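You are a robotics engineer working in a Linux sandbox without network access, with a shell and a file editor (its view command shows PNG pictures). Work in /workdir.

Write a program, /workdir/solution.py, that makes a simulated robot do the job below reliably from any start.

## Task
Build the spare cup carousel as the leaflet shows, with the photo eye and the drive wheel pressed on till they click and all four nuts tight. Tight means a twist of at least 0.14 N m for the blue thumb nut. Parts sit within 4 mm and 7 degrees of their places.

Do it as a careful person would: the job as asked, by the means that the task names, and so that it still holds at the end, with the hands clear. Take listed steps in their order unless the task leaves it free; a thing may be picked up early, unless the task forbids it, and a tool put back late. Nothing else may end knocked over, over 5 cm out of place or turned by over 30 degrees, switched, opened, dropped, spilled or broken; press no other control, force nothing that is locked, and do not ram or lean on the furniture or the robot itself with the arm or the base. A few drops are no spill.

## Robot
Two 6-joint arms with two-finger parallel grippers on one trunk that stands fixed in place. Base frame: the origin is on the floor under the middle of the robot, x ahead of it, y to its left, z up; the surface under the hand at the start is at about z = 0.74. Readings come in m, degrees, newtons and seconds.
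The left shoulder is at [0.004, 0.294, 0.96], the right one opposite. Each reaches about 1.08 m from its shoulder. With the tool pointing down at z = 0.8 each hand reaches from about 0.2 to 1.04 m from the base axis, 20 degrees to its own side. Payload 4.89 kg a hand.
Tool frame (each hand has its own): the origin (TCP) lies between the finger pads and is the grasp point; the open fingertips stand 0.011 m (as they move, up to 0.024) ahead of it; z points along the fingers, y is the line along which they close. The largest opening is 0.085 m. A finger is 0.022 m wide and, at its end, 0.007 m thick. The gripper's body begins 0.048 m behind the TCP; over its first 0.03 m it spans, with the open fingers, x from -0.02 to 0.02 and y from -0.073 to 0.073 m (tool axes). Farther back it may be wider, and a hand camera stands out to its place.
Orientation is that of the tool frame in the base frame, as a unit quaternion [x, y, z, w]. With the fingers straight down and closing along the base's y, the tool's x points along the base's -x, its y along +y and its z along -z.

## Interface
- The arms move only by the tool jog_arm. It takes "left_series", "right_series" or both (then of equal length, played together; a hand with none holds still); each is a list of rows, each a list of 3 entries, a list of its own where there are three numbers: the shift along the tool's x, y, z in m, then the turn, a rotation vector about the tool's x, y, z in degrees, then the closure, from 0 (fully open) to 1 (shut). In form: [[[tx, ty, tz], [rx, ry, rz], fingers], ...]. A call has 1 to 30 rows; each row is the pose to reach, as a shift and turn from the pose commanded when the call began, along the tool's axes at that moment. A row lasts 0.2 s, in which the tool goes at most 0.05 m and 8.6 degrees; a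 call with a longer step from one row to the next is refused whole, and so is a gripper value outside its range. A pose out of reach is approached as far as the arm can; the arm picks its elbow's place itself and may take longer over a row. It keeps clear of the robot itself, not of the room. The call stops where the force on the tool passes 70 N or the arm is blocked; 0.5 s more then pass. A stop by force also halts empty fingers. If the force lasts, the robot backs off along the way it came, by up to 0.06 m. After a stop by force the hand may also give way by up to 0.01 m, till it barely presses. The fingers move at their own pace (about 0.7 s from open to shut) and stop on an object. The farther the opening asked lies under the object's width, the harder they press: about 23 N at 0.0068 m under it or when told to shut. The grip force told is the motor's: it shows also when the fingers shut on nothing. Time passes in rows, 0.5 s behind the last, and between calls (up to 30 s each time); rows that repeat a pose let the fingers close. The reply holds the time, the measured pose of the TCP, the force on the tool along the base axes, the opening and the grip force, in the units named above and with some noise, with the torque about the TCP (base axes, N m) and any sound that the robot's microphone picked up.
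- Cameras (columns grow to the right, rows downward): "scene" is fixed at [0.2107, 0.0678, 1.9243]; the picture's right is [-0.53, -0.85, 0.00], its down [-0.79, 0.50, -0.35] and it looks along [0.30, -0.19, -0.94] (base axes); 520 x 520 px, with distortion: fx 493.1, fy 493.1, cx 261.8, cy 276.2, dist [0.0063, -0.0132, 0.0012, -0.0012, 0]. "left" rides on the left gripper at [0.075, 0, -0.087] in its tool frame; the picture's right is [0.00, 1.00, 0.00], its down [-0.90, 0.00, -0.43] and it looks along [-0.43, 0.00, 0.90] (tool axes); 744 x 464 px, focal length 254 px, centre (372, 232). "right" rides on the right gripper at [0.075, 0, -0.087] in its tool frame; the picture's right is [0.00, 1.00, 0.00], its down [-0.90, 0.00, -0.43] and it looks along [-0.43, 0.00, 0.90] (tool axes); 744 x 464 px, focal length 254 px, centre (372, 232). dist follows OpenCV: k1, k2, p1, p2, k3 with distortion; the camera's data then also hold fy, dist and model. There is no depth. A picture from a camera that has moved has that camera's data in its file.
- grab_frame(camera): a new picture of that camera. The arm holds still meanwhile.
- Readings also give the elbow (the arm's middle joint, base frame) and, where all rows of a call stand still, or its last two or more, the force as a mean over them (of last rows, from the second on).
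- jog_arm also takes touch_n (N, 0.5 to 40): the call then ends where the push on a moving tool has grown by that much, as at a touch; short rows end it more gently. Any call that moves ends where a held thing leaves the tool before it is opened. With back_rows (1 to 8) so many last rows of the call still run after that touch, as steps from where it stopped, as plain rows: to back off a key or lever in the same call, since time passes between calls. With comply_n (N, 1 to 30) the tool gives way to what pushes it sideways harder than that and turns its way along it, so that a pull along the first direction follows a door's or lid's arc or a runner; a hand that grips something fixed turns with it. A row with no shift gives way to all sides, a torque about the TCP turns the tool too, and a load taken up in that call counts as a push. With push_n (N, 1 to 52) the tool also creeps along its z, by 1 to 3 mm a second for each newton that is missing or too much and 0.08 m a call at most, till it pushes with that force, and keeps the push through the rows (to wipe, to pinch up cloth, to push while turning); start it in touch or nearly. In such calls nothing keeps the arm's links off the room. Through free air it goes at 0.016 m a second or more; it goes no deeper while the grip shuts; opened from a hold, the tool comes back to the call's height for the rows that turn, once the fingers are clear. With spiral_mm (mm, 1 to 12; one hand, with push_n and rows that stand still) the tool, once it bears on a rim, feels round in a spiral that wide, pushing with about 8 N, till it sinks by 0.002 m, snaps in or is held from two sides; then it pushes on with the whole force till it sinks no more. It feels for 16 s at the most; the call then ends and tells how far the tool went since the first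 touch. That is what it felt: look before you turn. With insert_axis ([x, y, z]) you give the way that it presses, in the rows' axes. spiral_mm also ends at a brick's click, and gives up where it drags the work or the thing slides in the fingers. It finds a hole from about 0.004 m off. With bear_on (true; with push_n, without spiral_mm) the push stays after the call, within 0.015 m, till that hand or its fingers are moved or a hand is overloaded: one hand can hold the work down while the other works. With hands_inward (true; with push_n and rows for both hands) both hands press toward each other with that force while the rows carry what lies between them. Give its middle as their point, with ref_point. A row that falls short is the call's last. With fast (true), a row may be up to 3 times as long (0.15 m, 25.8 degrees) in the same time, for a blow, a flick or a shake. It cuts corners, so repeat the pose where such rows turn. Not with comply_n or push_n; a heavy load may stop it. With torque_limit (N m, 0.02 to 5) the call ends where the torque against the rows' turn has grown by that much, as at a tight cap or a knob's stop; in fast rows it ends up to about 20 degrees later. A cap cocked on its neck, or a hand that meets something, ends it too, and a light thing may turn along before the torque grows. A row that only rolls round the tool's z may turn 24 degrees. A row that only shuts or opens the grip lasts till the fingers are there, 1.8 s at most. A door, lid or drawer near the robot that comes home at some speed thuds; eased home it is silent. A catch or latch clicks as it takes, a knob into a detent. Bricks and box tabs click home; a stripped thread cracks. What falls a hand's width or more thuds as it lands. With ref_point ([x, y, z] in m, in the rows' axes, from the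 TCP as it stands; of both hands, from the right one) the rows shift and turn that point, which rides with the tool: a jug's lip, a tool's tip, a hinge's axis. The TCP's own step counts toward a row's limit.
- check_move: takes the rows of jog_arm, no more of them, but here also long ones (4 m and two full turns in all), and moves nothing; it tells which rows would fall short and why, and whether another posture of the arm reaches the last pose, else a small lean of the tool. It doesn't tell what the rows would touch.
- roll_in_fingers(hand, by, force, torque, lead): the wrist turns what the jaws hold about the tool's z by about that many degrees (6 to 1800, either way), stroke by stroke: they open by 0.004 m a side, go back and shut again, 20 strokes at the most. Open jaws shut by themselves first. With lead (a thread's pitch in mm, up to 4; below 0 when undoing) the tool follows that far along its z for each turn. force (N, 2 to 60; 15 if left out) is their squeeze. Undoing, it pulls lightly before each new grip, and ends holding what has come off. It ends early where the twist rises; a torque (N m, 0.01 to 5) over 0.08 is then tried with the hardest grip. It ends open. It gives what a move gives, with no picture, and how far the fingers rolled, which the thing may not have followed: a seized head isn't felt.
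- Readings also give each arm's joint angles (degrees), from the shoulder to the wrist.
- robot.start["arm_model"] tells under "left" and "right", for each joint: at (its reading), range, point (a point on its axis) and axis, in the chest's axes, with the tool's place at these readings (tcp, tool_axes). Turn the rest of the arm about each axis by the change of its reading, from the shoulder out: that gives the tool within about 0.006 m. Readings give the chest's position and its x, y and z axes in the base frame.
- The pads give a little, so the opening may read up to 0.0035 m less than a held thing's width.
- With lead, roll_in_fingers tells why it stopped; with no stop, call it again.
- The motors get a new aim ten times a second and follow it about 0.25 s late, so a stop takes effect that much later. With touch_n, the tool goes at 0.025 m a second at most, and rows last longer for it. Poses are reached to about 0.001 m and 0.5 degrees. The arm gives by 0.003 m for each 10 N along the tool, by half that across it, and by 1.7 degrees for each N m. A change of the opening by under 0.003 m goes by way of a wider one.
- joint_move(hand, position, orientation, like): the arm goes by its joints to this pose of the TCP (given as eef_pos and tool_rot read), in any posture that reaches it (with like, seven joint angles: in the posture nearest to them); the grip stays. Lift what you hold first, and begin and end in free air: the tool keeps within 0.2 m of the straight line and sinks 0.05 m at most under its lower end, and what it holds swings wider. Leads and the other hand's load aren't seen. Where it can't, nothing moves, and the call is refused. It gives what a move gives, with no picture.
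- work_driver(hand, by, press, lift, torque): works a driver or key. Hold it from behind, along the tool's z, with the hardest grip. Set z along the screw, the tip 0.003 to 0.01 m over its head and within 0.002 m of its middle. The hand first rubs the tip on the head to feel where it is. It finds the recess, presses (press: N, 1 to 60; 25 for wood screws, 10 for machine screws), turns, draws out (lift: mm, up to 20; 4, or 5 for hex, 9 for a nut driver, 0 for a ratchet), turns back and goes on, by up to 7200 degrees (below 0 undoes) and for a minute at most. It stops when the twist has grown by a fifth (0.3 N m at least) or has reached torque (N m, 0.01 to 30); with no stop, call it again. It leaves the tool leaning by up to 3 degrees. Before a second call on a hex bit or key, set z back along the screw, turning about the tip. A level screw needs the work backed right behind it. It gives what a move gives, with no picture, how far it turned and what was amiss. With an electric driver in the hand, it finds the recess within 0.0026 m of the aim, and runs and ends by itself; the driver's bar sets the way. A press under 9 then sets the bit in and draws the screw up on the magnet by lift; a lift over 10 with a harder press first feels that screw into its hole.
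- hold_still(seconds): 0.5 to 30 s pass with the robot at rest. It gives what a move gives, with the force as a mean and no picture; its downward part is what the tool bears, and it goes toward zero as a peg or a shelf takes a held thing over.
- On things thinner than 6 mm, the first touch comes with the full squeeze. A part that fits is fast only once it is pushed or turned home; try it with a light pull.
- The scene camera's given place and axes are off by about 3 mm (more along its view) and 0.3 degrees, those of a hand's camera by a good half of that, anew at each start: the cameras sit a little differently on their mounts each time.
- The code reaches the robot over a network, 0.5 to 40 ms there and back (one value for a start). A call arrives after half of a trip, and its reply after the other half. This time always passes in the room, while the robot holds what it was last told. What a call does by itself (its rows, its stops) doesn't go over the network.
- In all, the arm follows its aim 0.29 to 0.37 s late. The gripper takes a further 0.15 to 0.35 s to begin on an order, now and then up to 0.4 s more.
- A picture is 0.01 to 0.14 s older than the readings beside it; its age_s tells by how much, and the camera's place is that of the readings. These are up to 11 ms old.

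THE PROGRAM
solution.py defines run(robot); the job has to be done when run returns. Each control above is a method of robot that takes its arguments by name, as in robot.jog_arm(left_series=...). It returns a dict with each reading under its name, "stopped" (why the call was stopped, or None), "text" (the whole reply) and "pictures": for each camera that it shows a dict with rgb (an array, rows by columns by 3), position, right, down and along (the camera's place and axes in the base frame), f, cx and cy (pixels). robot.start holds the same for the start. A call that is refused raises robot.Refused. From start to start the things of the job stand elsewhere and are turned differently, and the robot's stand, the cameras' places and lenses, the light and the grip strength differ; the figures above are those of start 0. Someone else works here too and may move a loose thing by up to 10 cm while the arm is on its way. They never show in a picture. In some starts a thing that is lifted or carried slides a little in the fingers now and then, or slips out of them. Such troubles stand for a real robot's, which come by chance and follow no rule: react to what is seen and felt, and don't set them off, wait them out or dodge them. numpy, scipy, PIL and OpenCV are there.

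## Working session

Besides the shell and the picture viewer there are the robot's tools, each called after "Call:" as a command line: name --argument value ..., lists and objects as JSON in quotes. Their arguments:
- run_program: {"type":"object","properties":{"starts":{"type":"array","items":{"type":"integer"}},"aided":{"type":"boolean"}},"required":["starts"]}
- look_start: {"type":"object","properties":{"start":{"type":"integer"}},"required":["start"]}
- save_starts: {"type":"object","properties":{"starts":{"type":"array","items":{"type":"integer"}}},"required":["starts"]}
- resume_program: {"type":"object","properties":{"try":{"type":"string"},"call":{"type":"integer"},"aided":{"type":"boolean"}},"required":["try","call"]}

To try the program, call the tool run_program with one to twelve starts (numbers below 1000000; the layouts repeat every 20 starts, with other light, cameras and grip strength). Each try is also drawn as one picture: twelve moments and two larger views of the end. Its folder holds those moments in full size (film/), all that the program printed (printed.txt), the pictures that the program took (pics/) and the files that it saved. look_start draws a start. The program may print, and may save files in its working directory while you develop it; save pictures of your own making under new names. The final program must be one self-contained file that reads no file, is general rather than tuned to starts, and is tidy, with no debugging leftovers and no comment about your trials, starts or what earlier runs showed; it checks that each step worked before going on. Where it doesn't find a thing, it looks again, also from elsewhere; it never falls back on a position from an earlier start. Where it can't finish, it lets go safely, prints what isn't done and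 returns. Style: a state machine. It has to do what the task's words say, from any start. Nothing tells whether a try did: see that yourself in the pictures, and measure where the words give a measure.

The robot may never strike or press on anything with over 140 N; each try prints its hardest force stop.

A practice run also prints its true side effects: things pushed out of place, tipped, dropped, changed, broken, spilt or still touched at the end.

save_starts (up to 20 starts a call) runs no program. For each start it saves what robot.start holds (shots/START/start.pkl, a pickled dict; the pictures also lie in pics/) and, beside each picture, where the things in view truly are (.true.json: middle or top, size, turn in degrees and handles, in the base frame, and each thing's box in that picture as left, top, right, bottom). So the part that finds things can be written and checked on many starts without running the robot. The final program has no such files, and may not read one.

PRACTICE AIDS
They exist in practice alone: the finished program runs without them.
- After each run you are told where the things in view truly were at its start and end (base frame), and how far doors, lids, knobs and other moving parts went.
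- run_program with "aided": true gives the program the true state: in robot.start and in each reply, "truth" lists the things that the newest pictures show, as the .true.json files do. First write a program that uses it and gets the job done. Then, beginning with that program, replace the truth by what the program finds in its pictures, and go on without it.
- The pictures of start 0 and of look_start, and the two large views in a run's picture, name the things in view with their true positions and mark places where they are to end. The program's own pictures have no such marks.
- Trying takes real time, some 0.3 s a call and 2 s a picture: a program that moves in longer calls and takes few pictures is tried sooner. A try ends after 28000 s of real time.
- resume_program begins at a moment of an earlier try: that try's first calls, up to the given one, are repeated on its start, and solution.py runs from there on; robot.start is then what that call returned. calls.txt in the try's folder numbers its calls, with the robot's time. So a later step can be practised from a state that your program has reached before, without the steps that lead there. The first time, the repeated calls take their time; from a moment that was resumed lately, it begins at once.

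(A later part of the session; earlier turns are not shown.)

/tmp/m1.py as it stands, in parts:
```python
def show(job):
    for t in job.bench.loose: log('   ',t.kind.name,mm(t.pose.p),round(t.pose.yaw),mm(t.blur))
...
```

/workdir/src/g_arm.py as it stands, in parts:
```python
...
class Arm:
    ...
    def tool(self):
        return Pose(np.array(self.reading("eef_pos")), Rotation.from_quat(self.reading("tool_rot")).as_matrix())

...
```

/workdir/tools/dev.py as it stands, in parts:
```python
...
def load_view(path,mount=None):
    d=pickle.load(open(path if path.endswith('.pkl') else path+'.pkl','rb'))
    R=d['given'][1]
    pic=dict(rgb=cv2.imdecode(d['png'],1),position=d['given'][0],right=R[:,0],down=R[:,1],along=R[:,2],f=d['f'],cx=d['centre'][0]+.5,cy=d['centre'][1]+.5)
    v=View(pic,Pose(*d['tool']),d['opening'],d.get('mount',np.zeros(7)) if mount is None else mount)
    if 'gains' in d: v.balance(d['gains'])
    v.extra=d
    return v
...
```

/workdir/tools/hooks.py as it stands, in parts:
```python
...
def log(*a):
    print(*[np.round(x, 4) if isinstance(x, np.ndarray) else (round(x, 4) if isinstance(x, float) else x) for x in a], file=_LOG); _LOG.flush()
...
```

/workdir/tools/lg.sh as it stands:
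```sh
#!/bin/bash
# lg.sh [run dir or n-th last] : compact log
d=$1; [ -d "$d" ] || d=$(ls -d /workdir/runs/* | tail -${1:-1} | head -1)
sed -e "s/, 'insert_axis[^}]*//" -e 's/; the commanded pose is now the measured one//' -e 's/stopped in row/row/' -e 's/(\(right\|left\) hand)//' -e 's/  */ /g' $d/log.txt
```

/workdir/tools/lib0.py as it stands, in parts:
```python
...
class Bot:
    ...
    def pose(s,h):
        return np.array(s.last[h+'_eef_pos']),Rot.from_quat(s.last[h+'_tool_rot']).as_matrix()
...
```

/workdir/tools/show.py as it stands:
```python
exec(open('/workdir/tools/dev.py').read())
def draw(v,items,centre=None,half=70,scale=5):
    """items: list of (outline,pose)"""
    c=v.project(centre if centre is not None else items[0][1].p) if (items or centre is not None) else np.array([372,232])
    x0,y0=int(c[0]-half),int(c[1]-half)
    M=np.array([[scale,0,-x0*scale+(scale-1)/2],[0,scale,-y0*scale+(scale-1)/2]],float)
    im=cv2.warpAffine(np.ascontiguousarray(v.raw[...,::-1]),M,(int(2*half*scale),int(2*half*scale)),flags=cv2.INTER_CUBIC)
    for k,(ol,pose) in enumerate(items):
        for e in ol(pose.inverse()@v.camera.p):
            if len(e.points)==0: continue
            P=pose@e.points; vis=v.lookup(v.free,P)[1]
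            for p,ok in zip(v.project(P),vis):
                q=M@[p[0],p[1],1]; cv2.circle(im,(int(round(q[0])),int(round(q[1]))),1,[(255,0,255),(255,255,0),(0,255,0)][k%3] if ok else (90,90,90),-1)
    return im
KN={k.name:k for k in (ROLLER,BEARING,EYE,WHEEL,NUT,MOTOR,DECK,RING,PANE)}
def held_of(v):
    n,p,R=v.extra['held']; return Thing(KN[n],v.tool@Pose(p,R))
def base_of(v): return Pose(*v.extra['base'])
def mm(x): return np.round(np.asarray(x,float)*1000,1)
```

View /workdir/runs/012_start0/film.png

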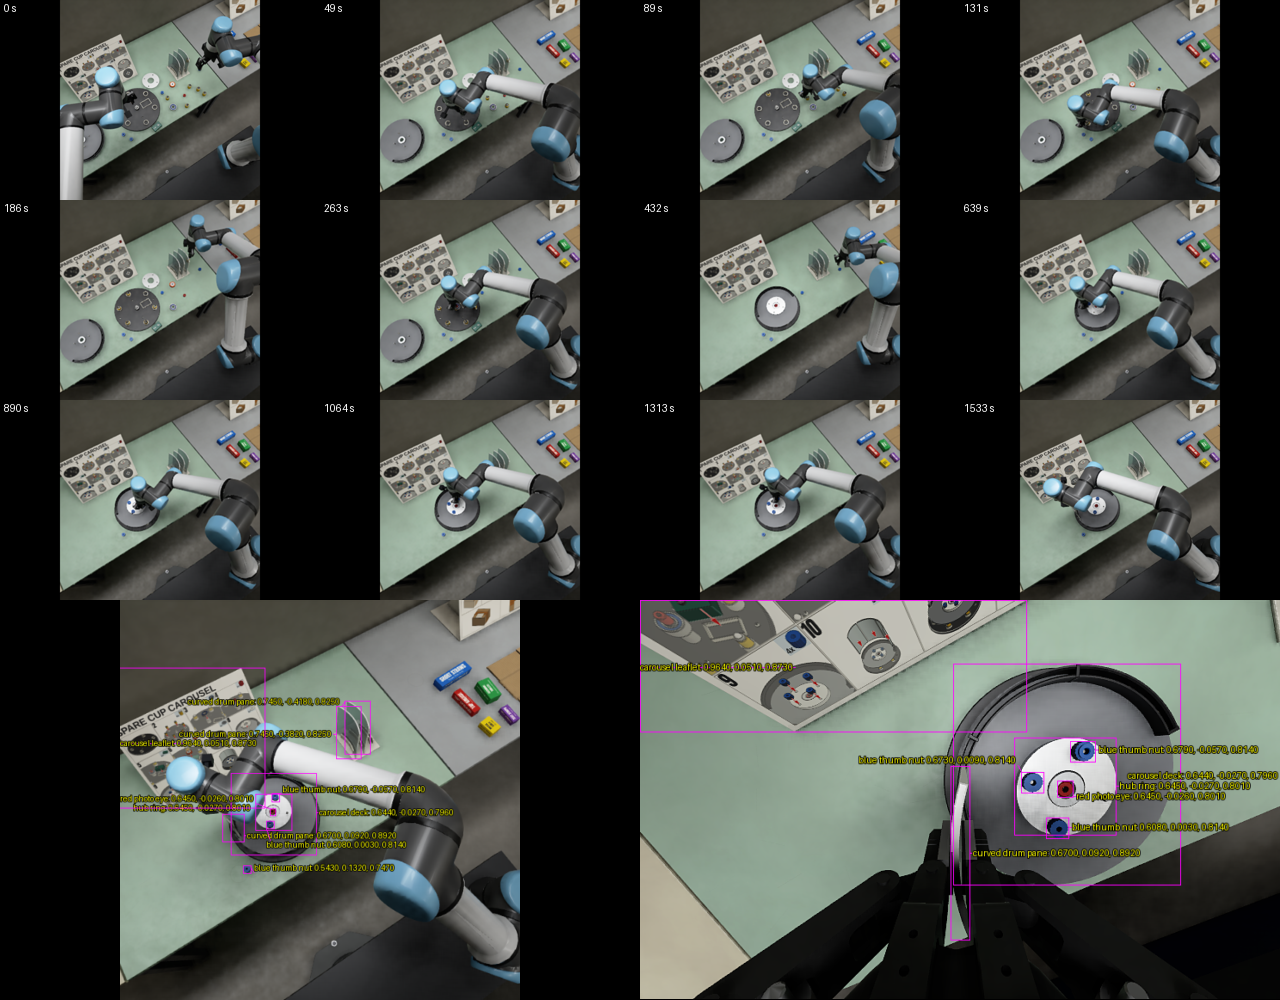

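```bash
cd /workdir; tools/lg.sh runs/012_start0 | awk '/-- choose thumb nut 13/{f=1} f' | grep -vE "^(left_|right_|chest|time_s)|PIC" | cut -c1-330 | awk '!/jog_/ || /push|touch|heard/'
```

```text
-- choose thumb nut 13 wall 69217
plan right tilt 0 cost 0.82 from [489.3 107.1 740. ] lean 0 FINAL
-- approach thumb nut 13
-- grasp thumb nut 13
 #244 663s jog_ r n4 {'touch_n': 5} p[488.2 106.1 766.9] F[ 0.6 -0.7 -0.3] T[0.02 0. 0. ] w39.3 g0 
-- carry thumb nut 13
-- aim thumb nut 13
held [-0.1 0.4 0. ] 0.4583 free [-6.6 0.7 7.2] [-0.4 -2.8 -0. ] 0.8214
deck [-2.6 -0.5 0. ] 1.1219 0.6633
-- insert thumb nut 13
 #250 671s jog_ r n5 {'touch_n': 4} p[609.2 7.3 841.3] F[-0.7 -1. 0.6] T[ 0.01 -0.01 -0.01] w21.5 g22 row 3 : TOUCH
touch [-0.4 0.2 7.5]
-- screw thumb nut 13
nut height [-0.1 0.5 7.3] 0.5102
 #252 685s jog_ r n3 {'push_n': 8, 'spiral_mm': 3} p[613.5 5.3 838.7] F[-1.2 1.6 0.9] T[0.08 0.04 0.02] w21.1 g22 the right tool went since the first touch: [0.0041, -0.0017, -0.0026] | row 3 : it sank and bears again, or is held from two sides
pushed [ 3.7 -1.8 4.9]
nut height [-0. 0.1 9. ] 0.1091
 #254 737s roll r n0 {'by': 720, 'force': 15, 'torque': 0.2, 'lead': 1.0} p[613.5 6. 836.7] F[0.6 0.4 0.3] T[0.03 0. 0.02] w32.2 g0 fingers rolled: 720.0 | strokes: 6
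tool [ 3.7 -1.2 2.9]
nut height [ 0.9 -1.3 6.9] 0.4079
 #256 789s roll r n0 {'by': 720, 'force': 15, 'torque': 0.2, 'lead': 1.0} p[614.4 6.8 835.8] F[-0.4 -0.6 0.5] T[-0.03 0.03 0. ] w32.2 g0 fingers rolled: 720.0 | strokes: 6
tool [ 4.5 -0.7 2. ]
nut height [ 0.8 -1.2 6.4] 0.3816
 #258 841s roll r n0 {'by': 720, 'force': 15, 'torque': 0.2, 'lead': 1.0} p[615.5 6.9 834.3] F[-0.4 -0.6 -0.4] T[0.01 0.01 0.01] w32.2 g0 fingers rolled: 720.0 | strokes: 6
tool [ 5.7 -0.9 0.5]
nut height [ 0.7 -1.2 4.6] 0.3947
 #260 854s roll r n0 {'by': 720, 'force': 15, 'torque': 0.2, 'lead': 1.0} p[615.2 8.5 834.8] F[ 0.3 -0.4 -0.3] T[ 0. -0.01 0.03] w32.2 g0 fingers rolled: 8.0 | strokes: 2 | stopped: the twist at the wrist rose to the torque asked for
tool [5.5 0.9 1. ]
nut height [0.1 0. 6.3] 0.3158
-- release thumb nut 13
-- check thumb nut 13
check [5.3 1.7 0. ] 0.0 0.6579
-- choose thumb nut 14 wall 69632
plan right tilt 0 cost 0.85 from [ 654.4 -225.8 740. ] lean 0 FINAL
-- approach thumb nut 14
-- grasp thumb nut 14
 #269 865s jog_ r n4 {'touch_n': 5} p[ 653.7 -225.9 767.3] F[ 0.3 -0.5 -0.1] T[-0.01 0.02 -0.04] w39.2 g0 
-- carry thumb nut 14
-- aim thumb nut 14
held [-0.5 0.4 0. ] 0.3673 free [-4.4 0.6 6.7] [ 0.2 -3.6 0. ] 0.7193
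deck [ 0.7 -2.2 0. ] 0.1547 0.5647
-- insert thumb nut 14
 #274 873s jog_ r n5 {'touch_n': 4} p[611.2 -60.4 841.7] F[0.2 0.3 0. ] T[0.05 0. 0.02] w21.4 g23 row 3 : TOUCH
touch [ 0.3 -0.7 7.4]
-- screw thumb nut 14
nut height [0.1 0.3 5.4] 0.4259
 #276 890s jog_ r n3 {'push_n': 8, 'spiral_mm': 3} p[614.2 -61. 840.3] F[-0.9 3.1 7.8] T[0.1 0.05 0. ] w21.0 g23 the right tool went since the first touch: [0.0028, -0.0007, -0.0013]
pushed [ 3.4 -1.3 6. ]
nut height [ 0.1 -0. 9.6] 0.2885
 #278 911s roll r n0 {'by': 1800, 'force': 15, 'torque': 0.2, 'lead': 1.25} p[610.4 -60. 838.5] F[-0.4 -0.3 0.4] T[-0.02 0. 0.02] w0.1 g18 fingers rolled: 150.0 | strokes: 2 | stopped: the grip shut on nothing
tool [-0.5 -0.1 4.2]
nut height [0. 0. 4.] 0.0
-- release thumb nut 14
-- check thumb nut 14
check [-1.8 -1.2 0. ] 0.0 0.1184
-- choose thumb nut 15 wall 69761
plan right tilt 0 cost 0.92 from [587.3 -96.2 795. ] lean 0 FINAL
-- approach thumb nut 15
-- grasp thumb nut 15
 #287 920s jog_ r n4 {'touch_n': 5} p[587.3 -95.5 822.1] F[-0.4 -0.5 0.1] T[ 0.02 0.04 -0.02] w39.1 g0 
-- carry thumb nut 15
-- aim thumb nut 15
held [-0.4 0.6 0. ] 0.4468 free [-6. 0.2 10.1] [-0.1 0.4 -0. ] 0.5273
deck [2.1 1.3 0. ] -0.7728 0.5862
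-- insert thumb nut 15
 #293 930s jog_ r n5 {'touch_n': 4} p[678.1 -59.4 834.3] F[ 0.5 -0.8 0.1] T[ 0. -0.06 0.01] w21.2 g23 row 5 : TOUCH
touch [ 0.1 -0.7 0.2]
-- screw thumb nut 15
nut height [ 0. 0.2 -0.1] 0.3265
 #295 937s jog_ r n3 {'push_n': 8, 'spiral_mm': 3} p[675.2 -57.4 833.8] F[ 1.4 -1.4 1. ] T[-0.06 0.01 0. ] w20.8 g22 the right tool went since the first touch: [-0.0029, 0.0021, -0.0003] | row 3 : it sank and bears again, or is held from two sides
pushed [-2.6 1.1 -0.3]
nut height [-0. -0.1 2.3] 0.0
 #297 1002s roll r n0 {'by': 1800, 'force': 15, 'torque': 0.25, 'lead': 1.5} p[675.9 -57.6 833.3] F[ 0.1 -0.2 -0.6] T[-0.01 -0.06 0.02] w32.6 g0 fingers rolled: 1050.0 | strokes: 7
tool [-2.2 0.9 -0.8]
nut height [ 0. -0. 5.] 0.0658
 #299 1064s roll r n0 {'by': 1800, 'force': 15, 'torque': 0.25, 'lead': 1.5} p[675.8 -57.6 832.9] F[-0.6 0. 0.5] T[-0.01 0.03 -0.03] w32.6 g0 fingers rolled: 900.0 | strokes: 6
tool [-2.5 1.1 -1.2]
nut height [ 0.1 -0.1 6.5] 0.0526
 #301 1126s roll r n0 {'by': 1800, 'force': 15, 'torque': 0.25, 'lead': 1.5} p[677. -57.7 833.7] F[ 0.2 -2.3 0.2] T[-0.01 0.01 0.01] w32.6 g0 fingers rolled: 900.0 | strokes: 6
tool [-1.2 1.2 -0.4]
nut height [-0. 0. 6.7] 0.0658
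 #303 1189s roll r n0 {'by': 1800, 'force': 15, 'torque': 0.25, 'lead': 1.5} p[677. -58. 834.5] F[-0.6 0.1 -1.1] T[-0.01 -0.03 0. ] w32.6 g0 fingers rolled: 900.0 | strokes: 6
tool [-1.2 1.1 0.4]
nut height [-0. -0. 6.] 0.0789
 #305 1251s roll r n0 {'by': 1800, 'force': 15, 'torque': 0.25, 'lead': 1.5} p[678. -57.7 835.7] F[-0.1 -0.4 -0.4] T[ 0. -0.01 0.03] w32.6 g0 fingers rolled: 900.0 | strokes: 6
tool [0.1 1.3 1.6]
nut height [-0.6 0.7 9.8] 0.1711
 #307 1313s roll r n0 {'by': 1800, 'force': 15, 'torque': 0.25, 'lead': 1.5} p[677.7 -58.3 836.1] F[-0.2 -0.4 0.5] T[0.01 0.02 0. ] w32.6 g0 fingers rolled: 900.0 | strokes: 6
tool [0.3 0.8 2. ]
nut height [-0.7 0.7 9.9] 0.3026
 #309 1376s roll r n0 {'by': 1800, 'force': 15, 'torque': 0.25, 'lead': 1.5} p[677.4 -58.1 838. ] F[ 0.2 -0.5 0.4] T[-0.01 0. 0.01] w32.6 g0 fingers rolled: 900.0 | strokes: 6
tool [-0.1 0.7 3.9]
nut height [-0.5 0.5 9. ] 0.2368
 #311 1439s roll r n0 {'by': 1800, 'force': 15, 'torque': 0.25, 'lead': 1.5} p[678.4 -59.2 842.1] F[-0.2 -0.2 -0.6] T[ 0. -0.01 0.01] w32.6 g0 fingers rolled: 890.0 | strokes: 6
tool [ 0.8 -0.4 8. ]
nut height [-0.2 0.1 10. ] 0.3421
-- release thumb nut 15
-- check thumb nut 15
check [0.8 2.2 0. ] 0.0 0.3553
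-- choose drum pane 16 wall 70623
plan right tilt 0 cost 3.57 from [ 745.4 -462.4 745. ] lean 0 FINAL
-- approach drum pane 16
-- approach drum pane 16
-- grasp drum pane 16
 #323 1456s jog_ r n8 {'touch_n': 5} p[ 723. -459.6 895.9] F[-0.4 0. -0.4] T[ 0.01 -0.01 0.04] w16.4 g0 
-- carry drum pane 16
-- aim drum pane 16
held [ 3.7 -0.8 -0. ] 0.4722 free [ 3.7 -0.5 -2.6] [-0. -0.6 -0. ] 0.3056
deck [-1.4 -0. 0. ] -0.0783 0.9604
-- insert drum pane 16
 #330 1471s jog_ r n9 {'touch_n': 4} p[705. 85.4 964.2] F[-1.8 0.3 0.4] T[-0.03 -0.01 -0.01] w4.9 g21 row 4 : TOUCH
touch [-1.3 0.9 18.3]
 #331 1489s jog_ r n3 {'push_n': 10, 'spiral_mm': 3} p[707.6 86.1 957.1] F[3.4 0. 9.4] T[ 0.11 -0.1 0.25] w5.2 g20 the right tool went since the first touch: [0.0023, 0.0005, -0.007]
pushed [-4.7 5. 11.3]
-- aim drum pane 16
held [ 2.4 -0.8 -0. ] 0.3784 free [ 1.8 -0.5 -2.6] [ 0. -1. -0.5] 0.3784
deck [-2.5 -0.5 0. ] -0.028 0.8333
-- insert drum pane 16
 #336 1494s jog_ r n9 {'touch_n': 4} p[702.9 84. 965.4] F[ 0.5 0.6 -0.3] T[-0.08 -0.04 -0.01] w4.9 g21 row 4 : TOUCH
touch [ 0.5 -1.1 19.5]
 #337 1512s jog_ r n3 {'push_n': 10, 'spiral_mm': 5} p[697.4 84.3 963.6] F[ 1.7 -2.1 8.1] T[-0.28 -0.04 0.1 ] w4.9 g20 the right tool went since the first touch: [-0.0055, 0.0003, -0.0019]
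pushed [-4.4 -1.7 17.7]
-- aim drum pane 16
held [ 4.1 -0.8 -0. ] 0.3714 free [-0.1 -0.1 -4.1] [ 0. -1.7 -0.7] 0.5
deck [0.2 0.6 0. ] 2.0975 0.9515
-- insert drum pane 16
 #341 1516s jog_ r n9 {'touch_n': 4} p[698.7 87.2 963.7] F[0. 0.4 0.4] T[-0.05 -0.07 -0.02] w4.9 g21 row 5 : TOUCH
touch [-0.1 -0.2 17.8]
 #342 1533s jog_ r n3 {'push_n': 10, 'spiral_mm': 7} p[694.1 91.7 961.7] F[ 2. -1.9 7.6] T[-0.07 -0.16 0.33] w5.4 g21 the right tool went since the first touch: [-0.0046, 0.0043, -0.0018]
pushed [-3.7 4.6 15.8]
FAIL the drum pane doesn't go in
-- recover drum pane 16
-- give_up drum pane 16
```

```bash
cd /workdir; tools/lg.sh runs/012_start1 | awk '/-- choose thumb nut 12/{f=1} f' | grep -vE "^(left_|right_|chest|time_s)|PIC|^-- (grasp|carry|aim|insert|release|approach|check)" | cut -c1-300 | awk '!/jog_/ || /push|heard/' | head -120
```

```text
-- choose thumb nut 12 wall 68704
plan left tilt 0 cost 0.78 from [777.1 165.1 740. ] lean 0 FINAL
held [-1.6 0.4 -0. ] 0.1702 free [-2.1 0.4 0.6] [-0. -1.1 0. ] 0.1633
deck [ 0.3 -0.7 0. ] -0.1933 0.6239
touch [ 0.5 -0.2 6.1]
-- screw thumb nut 12
nut height [0. 0.1 9.2] 0.1556
 #220 440s jog_ l n3 {'push_n': 8, 'spiral_mm': 3} p[630.2 103.7 840.2] F[-1.7 2.4 9.5] T[-0.09 -0.03 -0.01] w20.6 g40 the left tool went since the first touch: [0.0016, -0.0029, -0.0003]
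pushed [ 2.5 -3.1 5.7]
nut height [0. 0. 4.] 0.0
 #222 470s roll l n0 {'by': 360, 'force': 15, 'torque': 0.2, 'lead': 1.0} p[629.4 103.6 839. ] F[0.5 0.6 0.2] T[ 0.01 -0.03 0.03] w32.1 g0 fingers rolled: 360.0 | strokes: 4
fingers rolled: 360.0
strokes: 4 ['stopped', 'text', 'time_s', 'left_eef_pos', 'left_tool_rot', 'left_ft_force', 'left_mean force', 'left_ft_torque', 'left_grip_width', 'left_gripper_force', 'left_joint angles', 'left_elbow', 'right_eef_pos', 'right_tool_rot', 'right_ft_force', 'right_mean force', 'right_ft_torque', 'rig
tool [ 1.5 -3.3 4.5]
nut height [0. 0. 4.] 0.0
 #224 499s roll l n0 {'by': 360, 'force': 15, 'torque': 0.2, 'lead': 1.0} p[629.5 103.5 838.3] F[-0.5 0.4 -0.1] T[-0.02 -0.01 -0.04] w32.1 g0 fingers rolled: 360.0 | strokes: 4
tool [ 1.5 -3.8 3.8]
nut height [0. 0. 4.] 0.0
 #226 529s roll l n0 {'by': 360, 'force': 15, 'torque': 0.2, 'lead': 1.0} p[629.8 103.5 837. ] F[ 0.1 -0.1 -0.2] T[-0.01 -0.01 -0.03] w32.1 g0 fingers rolled: 360.0 | strokes: 4
tool [ 1.7 -4. 2.5]
nut height [0. 0. 4.] 0.0
 #228 558s roll l n0 {'by': 360, 'force': 15, 'torque': 0.2, 'lead': 1.0} p[629.9 103.7 836.3] F[ 1. 0.7 -0.1] T[ 0.04 -0.02 0. ] w32.1 g0 fingers rolled: 360.0 | strokes: 4
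tool [ 1.8 -4. 1.8]
nut height [0. 0. 4.] 0.0
 #230 589s roll l n0 {'by': 360, 'force': 15, 'torque': 0.2, 'lead': 1.0} p[629.9 103.6 835.3] F[-0.9 0.3 0.4] T[-0.01 -0.05 0. ] w32.1 g0 fingers rolled: 360.0 | strokes: 4
tool [ 1.8 -4.1 0.8]
nut height [0. 0. 4.] 0.0
 #232 618s roll l n0 {'by': 360, 'force': 15, 'torque': 0.2, 'lead': 1.0} p[629.2 103.9 834.1] F[-0.2 0. -0.1] T[0.03 0.01 0. ] w32.1 g0 fingers rolled: 360.0 | strokes: 4
tool [ 1. -4.1 -0.4]
nut height [0. 0. 4.] 0.0
 #234 632s roll l n0 {'by': 360, 'force': 15, 'torque': 0.2, 'lead': 1.0} p[630.5 103.3 834.1] F[-0.2 0.2 0.3] T[0.02 0. 0.02] w32.1 g0 fingers rolled: 9.0 | strokes: 2 | stopped: the twist at the wrist rose to the torque asked for
tool [ 2.7 -4.4 -0.4]
nut height [-0.3 -0.4 6. ] 0.1974
check [-1.2 0.1 0. ] 0.0 0.0658
-- choose thumb nut 13 wall 69217
plan left tilt 0 cost 0.83 from [ 554.5 -186.9 740. ] lean 0 FINAL
held [-2.3 -0. -0. ] 0.25 free [-3.9 -0. 2.6] [ 0. -1.5 0. ] 0.2692
deck [-0.6 -1.2 0. ] 0.2794 0.5833
touch [ 0.4 -0.3 7.4]
-- screw thumb nut 13
nut height [0. 0. 4.] 0.0
 #251 670s jog_ l n3 {'push_n': 8, 'spiral_mm': 3} p[562.7 102.6 841.1] F[2.3 0. 8. ] T[ 0.04 -0.11 0. ] w20.8 g40 the left tool went since the first touch: [0.0006, -0.0028, -0.0001]
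pushed [ 1.2 -2.7 7.2]
nut height [0.1 0. 7.9] 0.1071
 #253 702s roll l n0 {'by': 720, 'force': 15, 'torque': 0.2, 'lead': 1.0} p[563.3 111.7 842.5] F[-0.5 -0.2 1.2] T[-0.03 -0.01 0. ] w15.3 g40 fingers rolled: 340.0 | strokes: 3 | stopped: the grip shut on nothing
tool [1.3 6.3 8.6]
nut height [-0. 0.1 -2.6] 0.0
check [0.5 0.7 0. ] 0.0 0.0
-- choose thumb nut 14 wall 69387
plan left tilt 0 cost 0.76 from [ 506.9 -224.8 740. ] lean 0 FINAL
held [-2.3 0.5 -0. ] 0.2292 free [-7.7 0.1 9.4] [ 0. -1.7 -0. ] 0.4035
deck [ 0.7 -0.2 0. ] 0.2896 0.6327
touch [-0. 0.3 7.3]
-- screw thumb nut 14
nut height [0. 0.1 6.4] 0.2553
 #271 742s jog_ l n3 {'push_n': 8, 'spiral_mm': 3} p[563. 37.6 841.9] F[2.4 2.4 8.4] T[ 0.11 -0.04 -0.03] w21.1 g40 the left tool went since the first touch: [0.0006, -0.0029, -0.0004]
pushed [ 0.6 -2.6 6.7]
nut height [ 0. -0. 9.] 0.1053
 #273 762s roll l n0 {'by': 1800, 'force': 15, 'torque': 0.2, 'lead': 1.25} p[558.8 40.7 838.6] F[ 0.1 -0.2 0.8] T[0.01 0.01 0.02] w0.3 g32 fingers rolled: 150.0 | strokes: 2 | stopped: the grip shut on nothing
tool [-3.5 0.6 3.4]
nut height [0. 0. 4.] 0.0
check [0. 0. 0.] 0.0 0.0
-- choose thumb nut 15 wall 69510
plan left tilt 0 cost 0.92 from [443.8 169.5 740. ] lean 0 FINAL
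held [-2. 0.2 -0. ] 0.1224 free [-5.8 -0. 6.7] [-0. -1.4 -0. ] 0.1923
deck [1.7 0.7 0. ] 0.2805 0.4914
touch [ 0.2 -0.3 7.2]
-- screw thumb nut 15
nut height [0. 0. 4.] 0.0
 #292 802s jog_ l n3 {'push_n': 8, 'spiral_mm': 3} p[627.4 37.5 841.8] F[0.7 3.1 8. ] T[ 0.06 0. -0.02] w20.7 g40 the left tool went since the first touch: [-0.0001, -0.0031, 0.0]
pushed [ 0.2 -3.4 7.3]
nut height [ 0.3 0.3 10.9] 0.0
 #294 866s roll l n0 {'by': 1800, 'force': 15, 'torque': 0.25, 'lead': 1.5} p[619.8 35.5 838.8] F[ 0.3 -0.7 0.3] T[0.01 0.01 0.03] w32.1 g0 fingers rolled: 1040.0 | strokes: 7
tool [-8.3 -4.7 4.3]
nut height [-0.1 0.2 6.2] 0.0
 #296 928s roll l n0 {'by': 1800, 'force': 15, 'torque': 0.25, 'lead': 1.5} p[618.9 34.7 837.5] F[0. 0.6 0.1] T[-0.03 0.01 -0.02] w32.1 g0 fingers rolled: 900.0 | strokes: 6
tool [-8.9 -6. 3. ]
nut height [0. 0. 4.] 0.0
 #298 964s roll l n0 {'by': 1800, 'force': 15, 'torque': 0.25, 'lead': 1.5} p[617.1 34.7 837.6] F[ 0.8 0.5 -0.6] T[-0.05 -0.01 -0.02] w31.5 g0 fingers rolled: 311.0 | strokes: 4 | stopped: the twist at the wrist rose to the torque asked for
tool [-10. -6.4 3.1]
nut height [ 0.3 -0. -1.2] 0.0
check [0.9 1. 0. ] 0.0 0.0921
-- choose drum pane 16 wall 69976
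plan right tilt 0 cost 4.03 from [ 689.5 -363.4 745. ] lean 0 FINAL
FAIL the drum pane isn't where it was
-- recover drum pane 16
-- choose drum pane 16 wall 69998
plan right tilt 0 cost 3.42 from [ 695. -326.4 745. ] lean 0 FINAL
FAIL the drum pane isn't where it was
-- recover drum pane 16
-- choose drum pane 16 wall 70012
plan right tilt 0 cost 0.86 from [ 695.2 -290.4 745. ] lean 0 FINAL
FAIL the drum pane isn't where it was
-- recover drum pane 16
-- choose drum pane 16 wall 70024
plan right tilt 0 cost 0.9 from [ 767. -340.6 745. ] lean 0 FINAL
FAIL the drum pane isn't where it was
-- recover drum pane 16
-- choose drum pane 16 wall 70034
plan right tilt 0 cost 3.4 from [ 696.1 -362.5 745. ] lean 0 FINAL
FAIL the drum pane isn't where it was
-- recover drum pane 16
-- choose drum pane 16 wall 70048
plan right tilt 0 cost 3.57 from [ 694.8 -326.5 745. ] lean 0 FINAL
held [1.1 0.2 0. ] 0.8182 free [0.8 0.4 0.1] [-0.1 -0.1 -0.4] 0.7941
deck [-0.9 -0.7 0. ] -0.7246 0.7109
touch [-0.4 -0.7 18.3]
 #353 1062s jog_ r n3 {'push_n': 10, 'spiral_mm': 3} p[660.6 180.3 962.6] F[-0.1 1. 5.8] T[0.18 0.08 0.15] w5.0 g37 the right tool went since the first touch: [0.003, -0.0006, -0.0004]
pushed [ 2.1 -0.1 17.9]
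held [ 0.6 -0.2 -0. ] 0.7576 free [ 0.7 0. -0.4] [-0.1 0. 0.2] 0.7812
deck [0. 1.7 0. ] -2.049 0.6929
touch [ 0.1 -0.1 18.3]
 #358 1083s jog_ r n3 {'push_n': 10, 'spiral_mm': 5} p[655.3 178.8 962.6] F[5.3 1.5 8.7] T[ 0.11 -0.52 0.17] w5.0 g38 the right tool went since the first touch: [-0.004, -0.003, -0.0002]
pushed [-1.2 -1.1 17.9]
held [0.5 0.2 0. ] 0.7059 free [-2.2 0.2 -1.2] [-0.1 -1. -0.3] 0.8
deck [-0.1 -2. 0. ] -4.6694 0.6742
touch [ 0.5 0.7 19.1]
 #363 1104s jog_ r n3 {'push_n': 10, 'spiral_mm': 7} p[666.5 172. 961.3] F[3.4 2.9 7.4] T[ 0.47 -0.13 0.03] w5.0 g38 the right tool went since the first touch: [0.0018, -0.0052, -0.0022]
pushed [ 3.8 -2.2 16.6]
FAIL the drum pane doesn't go in
```

```bash
cd /workdir; ls runs/012_start0/v2[0-9][0-9].pkl runs/012_start0/v3*.pkl | xargs -n1 basename | tr '\n' ' '; echo; ls runs/012_start1/v2[0-9][0-9].pkl runs/012_start1/v3*.pkl | xargs -n1 basename| tr '\n' ' '; cat tools/mont.py; cat > /tmp/a.py <<'P'
exec(open('/workdir/tools/show.py').read())
ims=[]
for r,n in [(0,217),(0,220),(0,222),(0,224),(0,236),(0,239),(0,248),(0,251),(0,253)]:
    try: v=load_view(f'runs/012_start{r}/v{n}')
    except Exception as e: print(n,'none'); continue
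    if v.extra['held']:
        h=held_of(v); ims.append(draw(v,[(nut_outline,h.pose)],h.pose.p,50,4))
    else: ims.append(draw(v,[],v.tool@np.array([0,0,0.06]),50,4))
cv2.imwrite('view/a.png',np.vstack([np.hstack((ims+[ims[0]*0]*9)[i:i+3]) for i in (0,3,6)]))
P
python3 /tmp/a.py
```

```text
v205.pkl v209.pkl v217.pkl v220.pkl v222.pkl v224.pkl v226.pkl v228.pkl v230.pkl v232.pkl v234.pkl v236.pkl v239.pkl v242.pkl v248.pkl v251.pkl v253.pkl v255.pkl v257.pkl v259.pkl v261.pkl v264.pkl v267.pkl v272.pkl v275.pkl v277.pkl v279.pkl v282.pkl v285.pkl v290.pkl v294.pkl v296.pkl v298.pkl v300.pkl v302.pkl v304.pkl v306.pkl v308.pkl v310.pkl v312.pkl v315.pkl v318.pkl v321.pkl v327.pkl v333.pkl v339.pkl 
v202.pkl v208.pkl v211.pkl v216.pkl v219.pkl v221.pkl v223.pkl v225.pkl v227.pkl v229.pkl v231.pkl v233.pkl v235.pkl v238.pkl v241.pkl v247.pkl v250.pkl v252.pkl v254.pkl v257.pkl v260.pkl v267.pkl v270.pkl v272.pkl v274.pkl v277.pkl v280.pkl v287.pkl v291.pkl v293.pkl v295.pkl v297.pkl v299.pkl v302.pkl v307.pkl v310.pkl v313.pkl v316.pkl v319.pkl v322.pkl v325.pkl v328.pkl v331.pkl v334.pkl v337.pkl v340.pkl v343.pkl v349.pkl v355.pkl v360.pkl import sys, cv2, numpy as np
def mont(files, cols, out, scale=1.0, crop=None):
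    ims=[]
    for f in files:
        im=cv2.imread(f) if isinstance(f,str) else f
        if crop: im=im[crop[1]:crop[3],crop[0]:crop[2]]
        im=cv2.resize(im,None,fx=scale,fy=scale,interpolation=cv2.INTER_CUBIC if scale>1 else cv2.INTER_AREA)
        ims.append(im)
    h=max(i.shape[0] for i in ims); w=max(i.shape[1] for i in ims)
    rows=(len(ims)+cols-1)//cols
    M=np.zeros((rows*h,cols*w,3),np.uint8)
    for k,i in enumerate(ims):
        M[(k//cols)*h:(k//cols)*h+i.shape[0],(k%cols)*w:(k%cols)*w+i.shape[1]]=i
    cv2.imwrite(out,M)
if __name__=='__main__':
    mont(sys.argv[4:],int(sys.argv[2]),sys.argv[1],float(sys.argv[3]))
```

View /workdir/view/a.png

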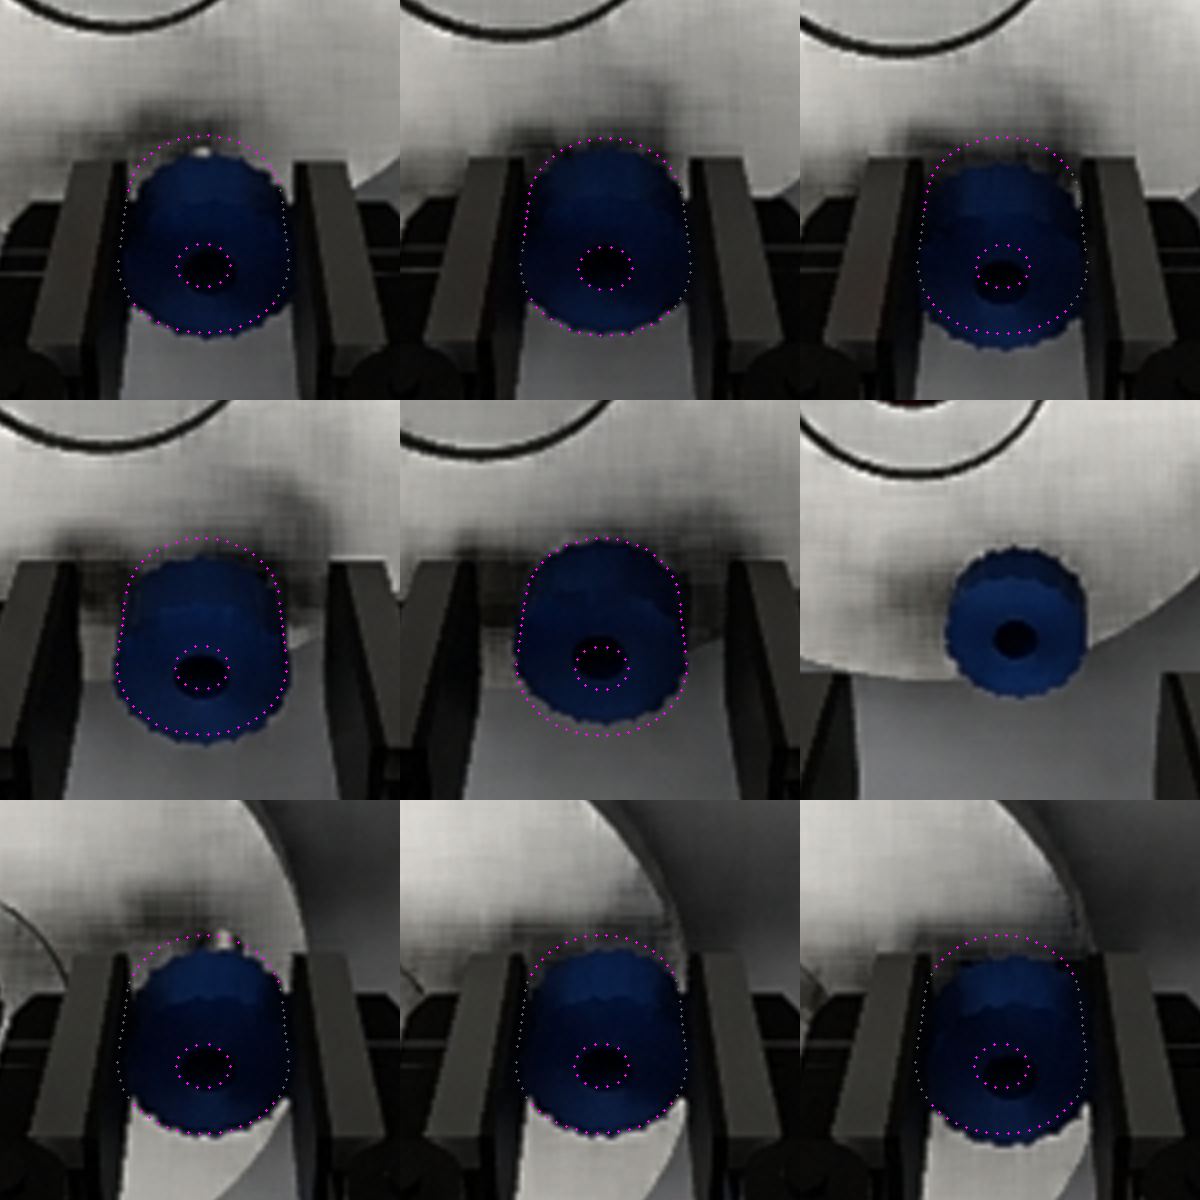

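```bash
cd /workdir; cat > /tmp/a.py <<'P'
exec(open('/workdir/tools/show.py').read())
ims=[]
for r,n in [(0,205),(0,217),(0,248),(1,208),(1,247),(1,267)]:
    v=load_view(f'runs/012_start{r}/v{n}')
    b=base_of(v)
    ims.append(draw(v,[],b@np.array([0,0,0.807]),110,2.3))
cv2.imwrite('view/a.png',np.vstack([np.hstack(ims[i:i+3]) for i in (0,3)]))
ims=[]
for r,n in [(0,321),(0,327),(0,333),(1,343),(1,349),(1,355)]:
    v=load_view(f'runs/012_start{r}/v{n}')
    im=np.ascontiguousarray(v.raw[40:400,180:560,::-1]); im=np.clip((im/255.)**0.6*255,0,255).astype(np.uint8)
    ims.append(cv2.resize(im,None,fx=1.5,fy=1.5,interpolation=cv2.INTER_CUBIC))
cv2.imwrite('view/b.png',np.vstack([np.hstack(ims[i:i+3]) for i in (0,3)]))
P
python3 /tmp/a.py
```

```text
(no output)
```

View /workdir/view/a.png

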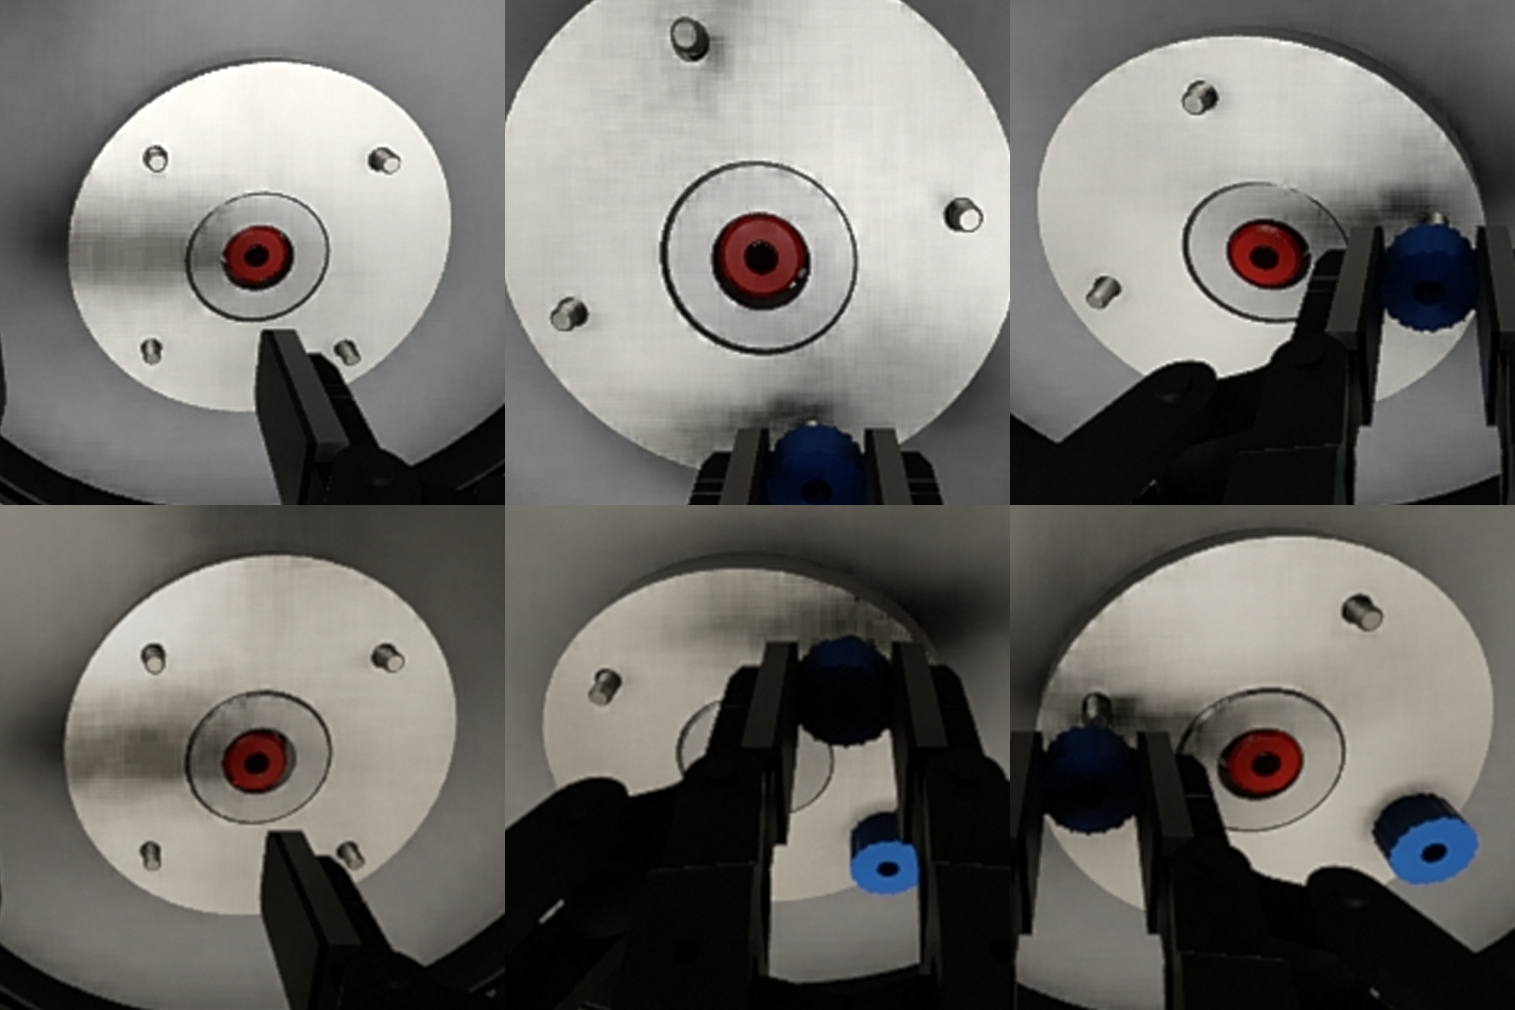

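View /workdir/view/b.png

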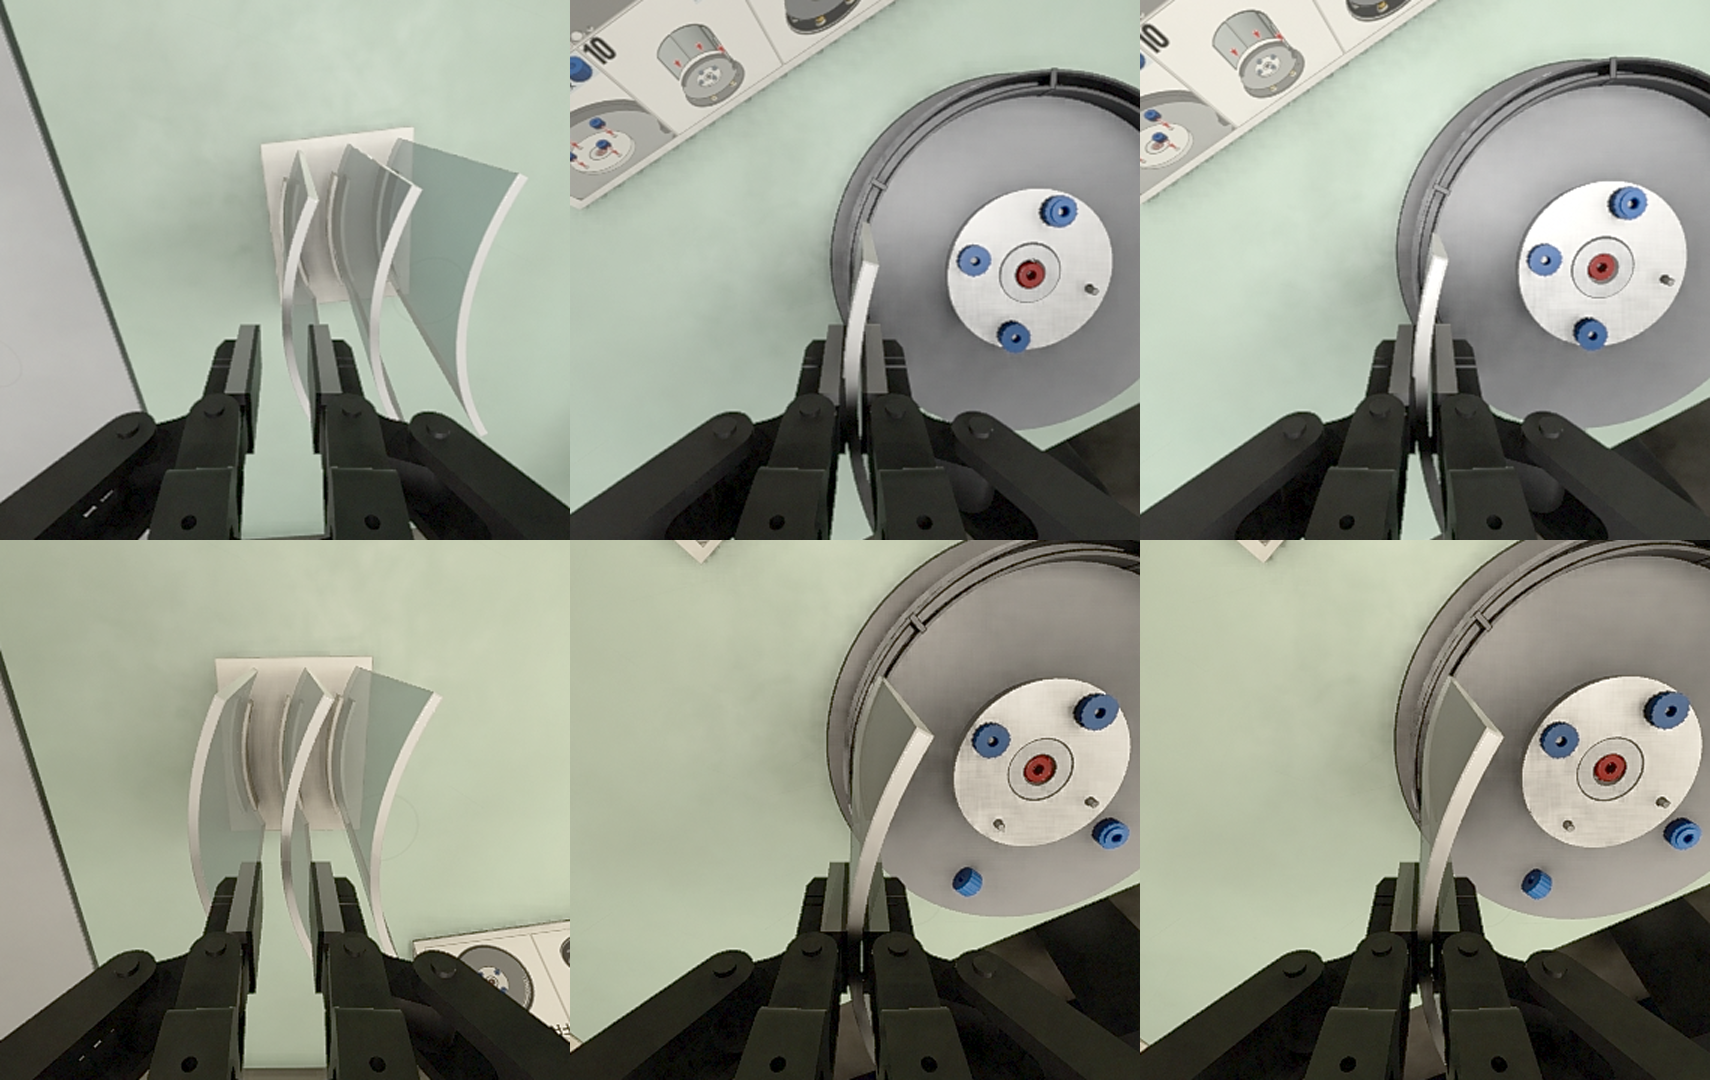

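```bash
cd /workdir; grep -n "PIC" runs/012_start0/log.txt | sed -n '28,40p' | tr '\n' ' '; tools/lg.sh runs/012_start0 | grep -A22 "choose deck" | cut -c1-140; cat > /tmp/a.py <<'P'
exec(open('/workdir/tools/show.py').read())
import re
for r in (0,1):
    t=open(f'runs/012_start{r}/log.txt').read()
    t=t[t.index('choose deck'):t.index('choose thumb nut')]
    print(re.findall(r'#(\d+) PIC',t))
P
python3 /tmp/a.py
```

```text
211:  #107 PIC right 220:  #113 PIC right 234:  #120 PIC right 241:  #123 PIC right 251:  #130 PIC right 265:  #136 PIC right 272:  #139 PIC right 281:  #145 PIC right 292:  #150 PIC right 299:  #153 PIC right 307:  #158 PIC right 323:  #165 PIC right 332:  #170 PIC left -- choose deck 10 wall 68589
plan left tilt 0 cost 1.76 from [642. 362.2 740. ] lean 0 FINAL
-- approach deck 10
 #166 328s jog_ r n30 p[ 413.8 -493.4 1052.1] F[-0.5 1. -0.1] T[-0.01 0.01 -0.01] w58.4 g0 
 #167 330s jog_ r n3 p[ 399.9 -520.8 1050.4] F[-0.4 0.3 0.5] T[0.02 0. 0. ] w58.4 g0 
 #168 331s jog_ l n2 p[ 399.8 520. 1049.1] F[ 0.2 -0.4 -0.3] T[-0.01 -0.04 -0.02] w62.5 g0 
 #169 337s jog_ l n24 p[642.4 361.7 843.3] F[-0.1 -0.1 0.8] T[0. 0.02 0.02] w62.5 g0 
 #170 PIC left
-- grasp deck 10
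 #171 338s jog_ l n4 p[644.5 360. 805.8] F[-0.5 -0.5 0.8] T[ 0. 0. -0.02] w62.5 g0 
 #172 340s jog_ l n5 {'touch_n': 5} p[645.4 361. 780.3] F[-0.6 0.9 -0.3] T[ 0. -0.01 0. ] w62.5 g0 
 #173 342s jog_ l n2 p[645.4 360.9 780.2] F[ 1.3 -0.5 -0.6] T[ 0. 0.04 -0.02] w43.7 g23 
-- carry deck 10
 #174 349s jog_ l n28 p[643. -25.8 856. ] F[-0.2 -0.1 -5.8] T[-0.01 0.1 0.04] w43.7 g23 
-- aim deck 10
 #175 PIC left
held [0.8 0.3 0. ] 0.169 free [0.6 1.4 0.6] [-1.1 0.3 0. ] 0.7778
-- insert deck 10
 #176 350s jog_ l n3 p[645.9 -25.6 851.5] F[-0.4 -1. -6.1] T[0.02 0.09 0.02] w43.7 g22 
 #177 352s jog_ l n2 p[645.4 -26.4 850.2] F[-0.6 0.5 -6. ] T[ 0.01 0.07 -0.02] w43.7 g23 
 #178 355s jog_ l n12 {'touch_n': 4} p[645.2 -26.3 819.7] F[-0.2 -0.3 -5. ] T[-0.02 0. -0.01] w43.7 g22 row 12 : TOUCH
touch [0.6 0.1 1.4]
-- release deck 10
['170', '175', '181', '187', '193', '198', '205']
['180', '188', '194', '197', '202', '208']
```

```bash
cd /workdir; cat > /tmp/a.py <<'P'
exec(open('/workdir/tools/show.py').read())
def g(v,box,s):
    im=np.ascontiguousarray(v.raw[box[1]:box[3],box[0]:box[2],::-1]); im=np.clip((im/255.)**0.55*300,0,255).astype(np.uint8)
    return cv2.resize(im,None,fx=s,fy=s,interpolation=cv2.INTER_CUBIC)
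a=[g(load_view(f'runs/012_start{r}/v{n}'),(0,0,744,464),1) for r,n in [(0,170),(0,175),(0,181),(1,194)]]
cv2.imwrite('view/a.png',np.vstack([np.hstack(a[:2]),np.hstack(a[2:])]))
b=[g(load_view(f'runs/012_start{r}/v{n}'),box,6) for r,n,box in [(0,327,(350,80,470,220)),(1,349,(350,50,470,190))]]
cv2.imwrite('view/b.png',np.hstack(b))
P
python3 /tmp/a.py
```

```text
(no output)
```

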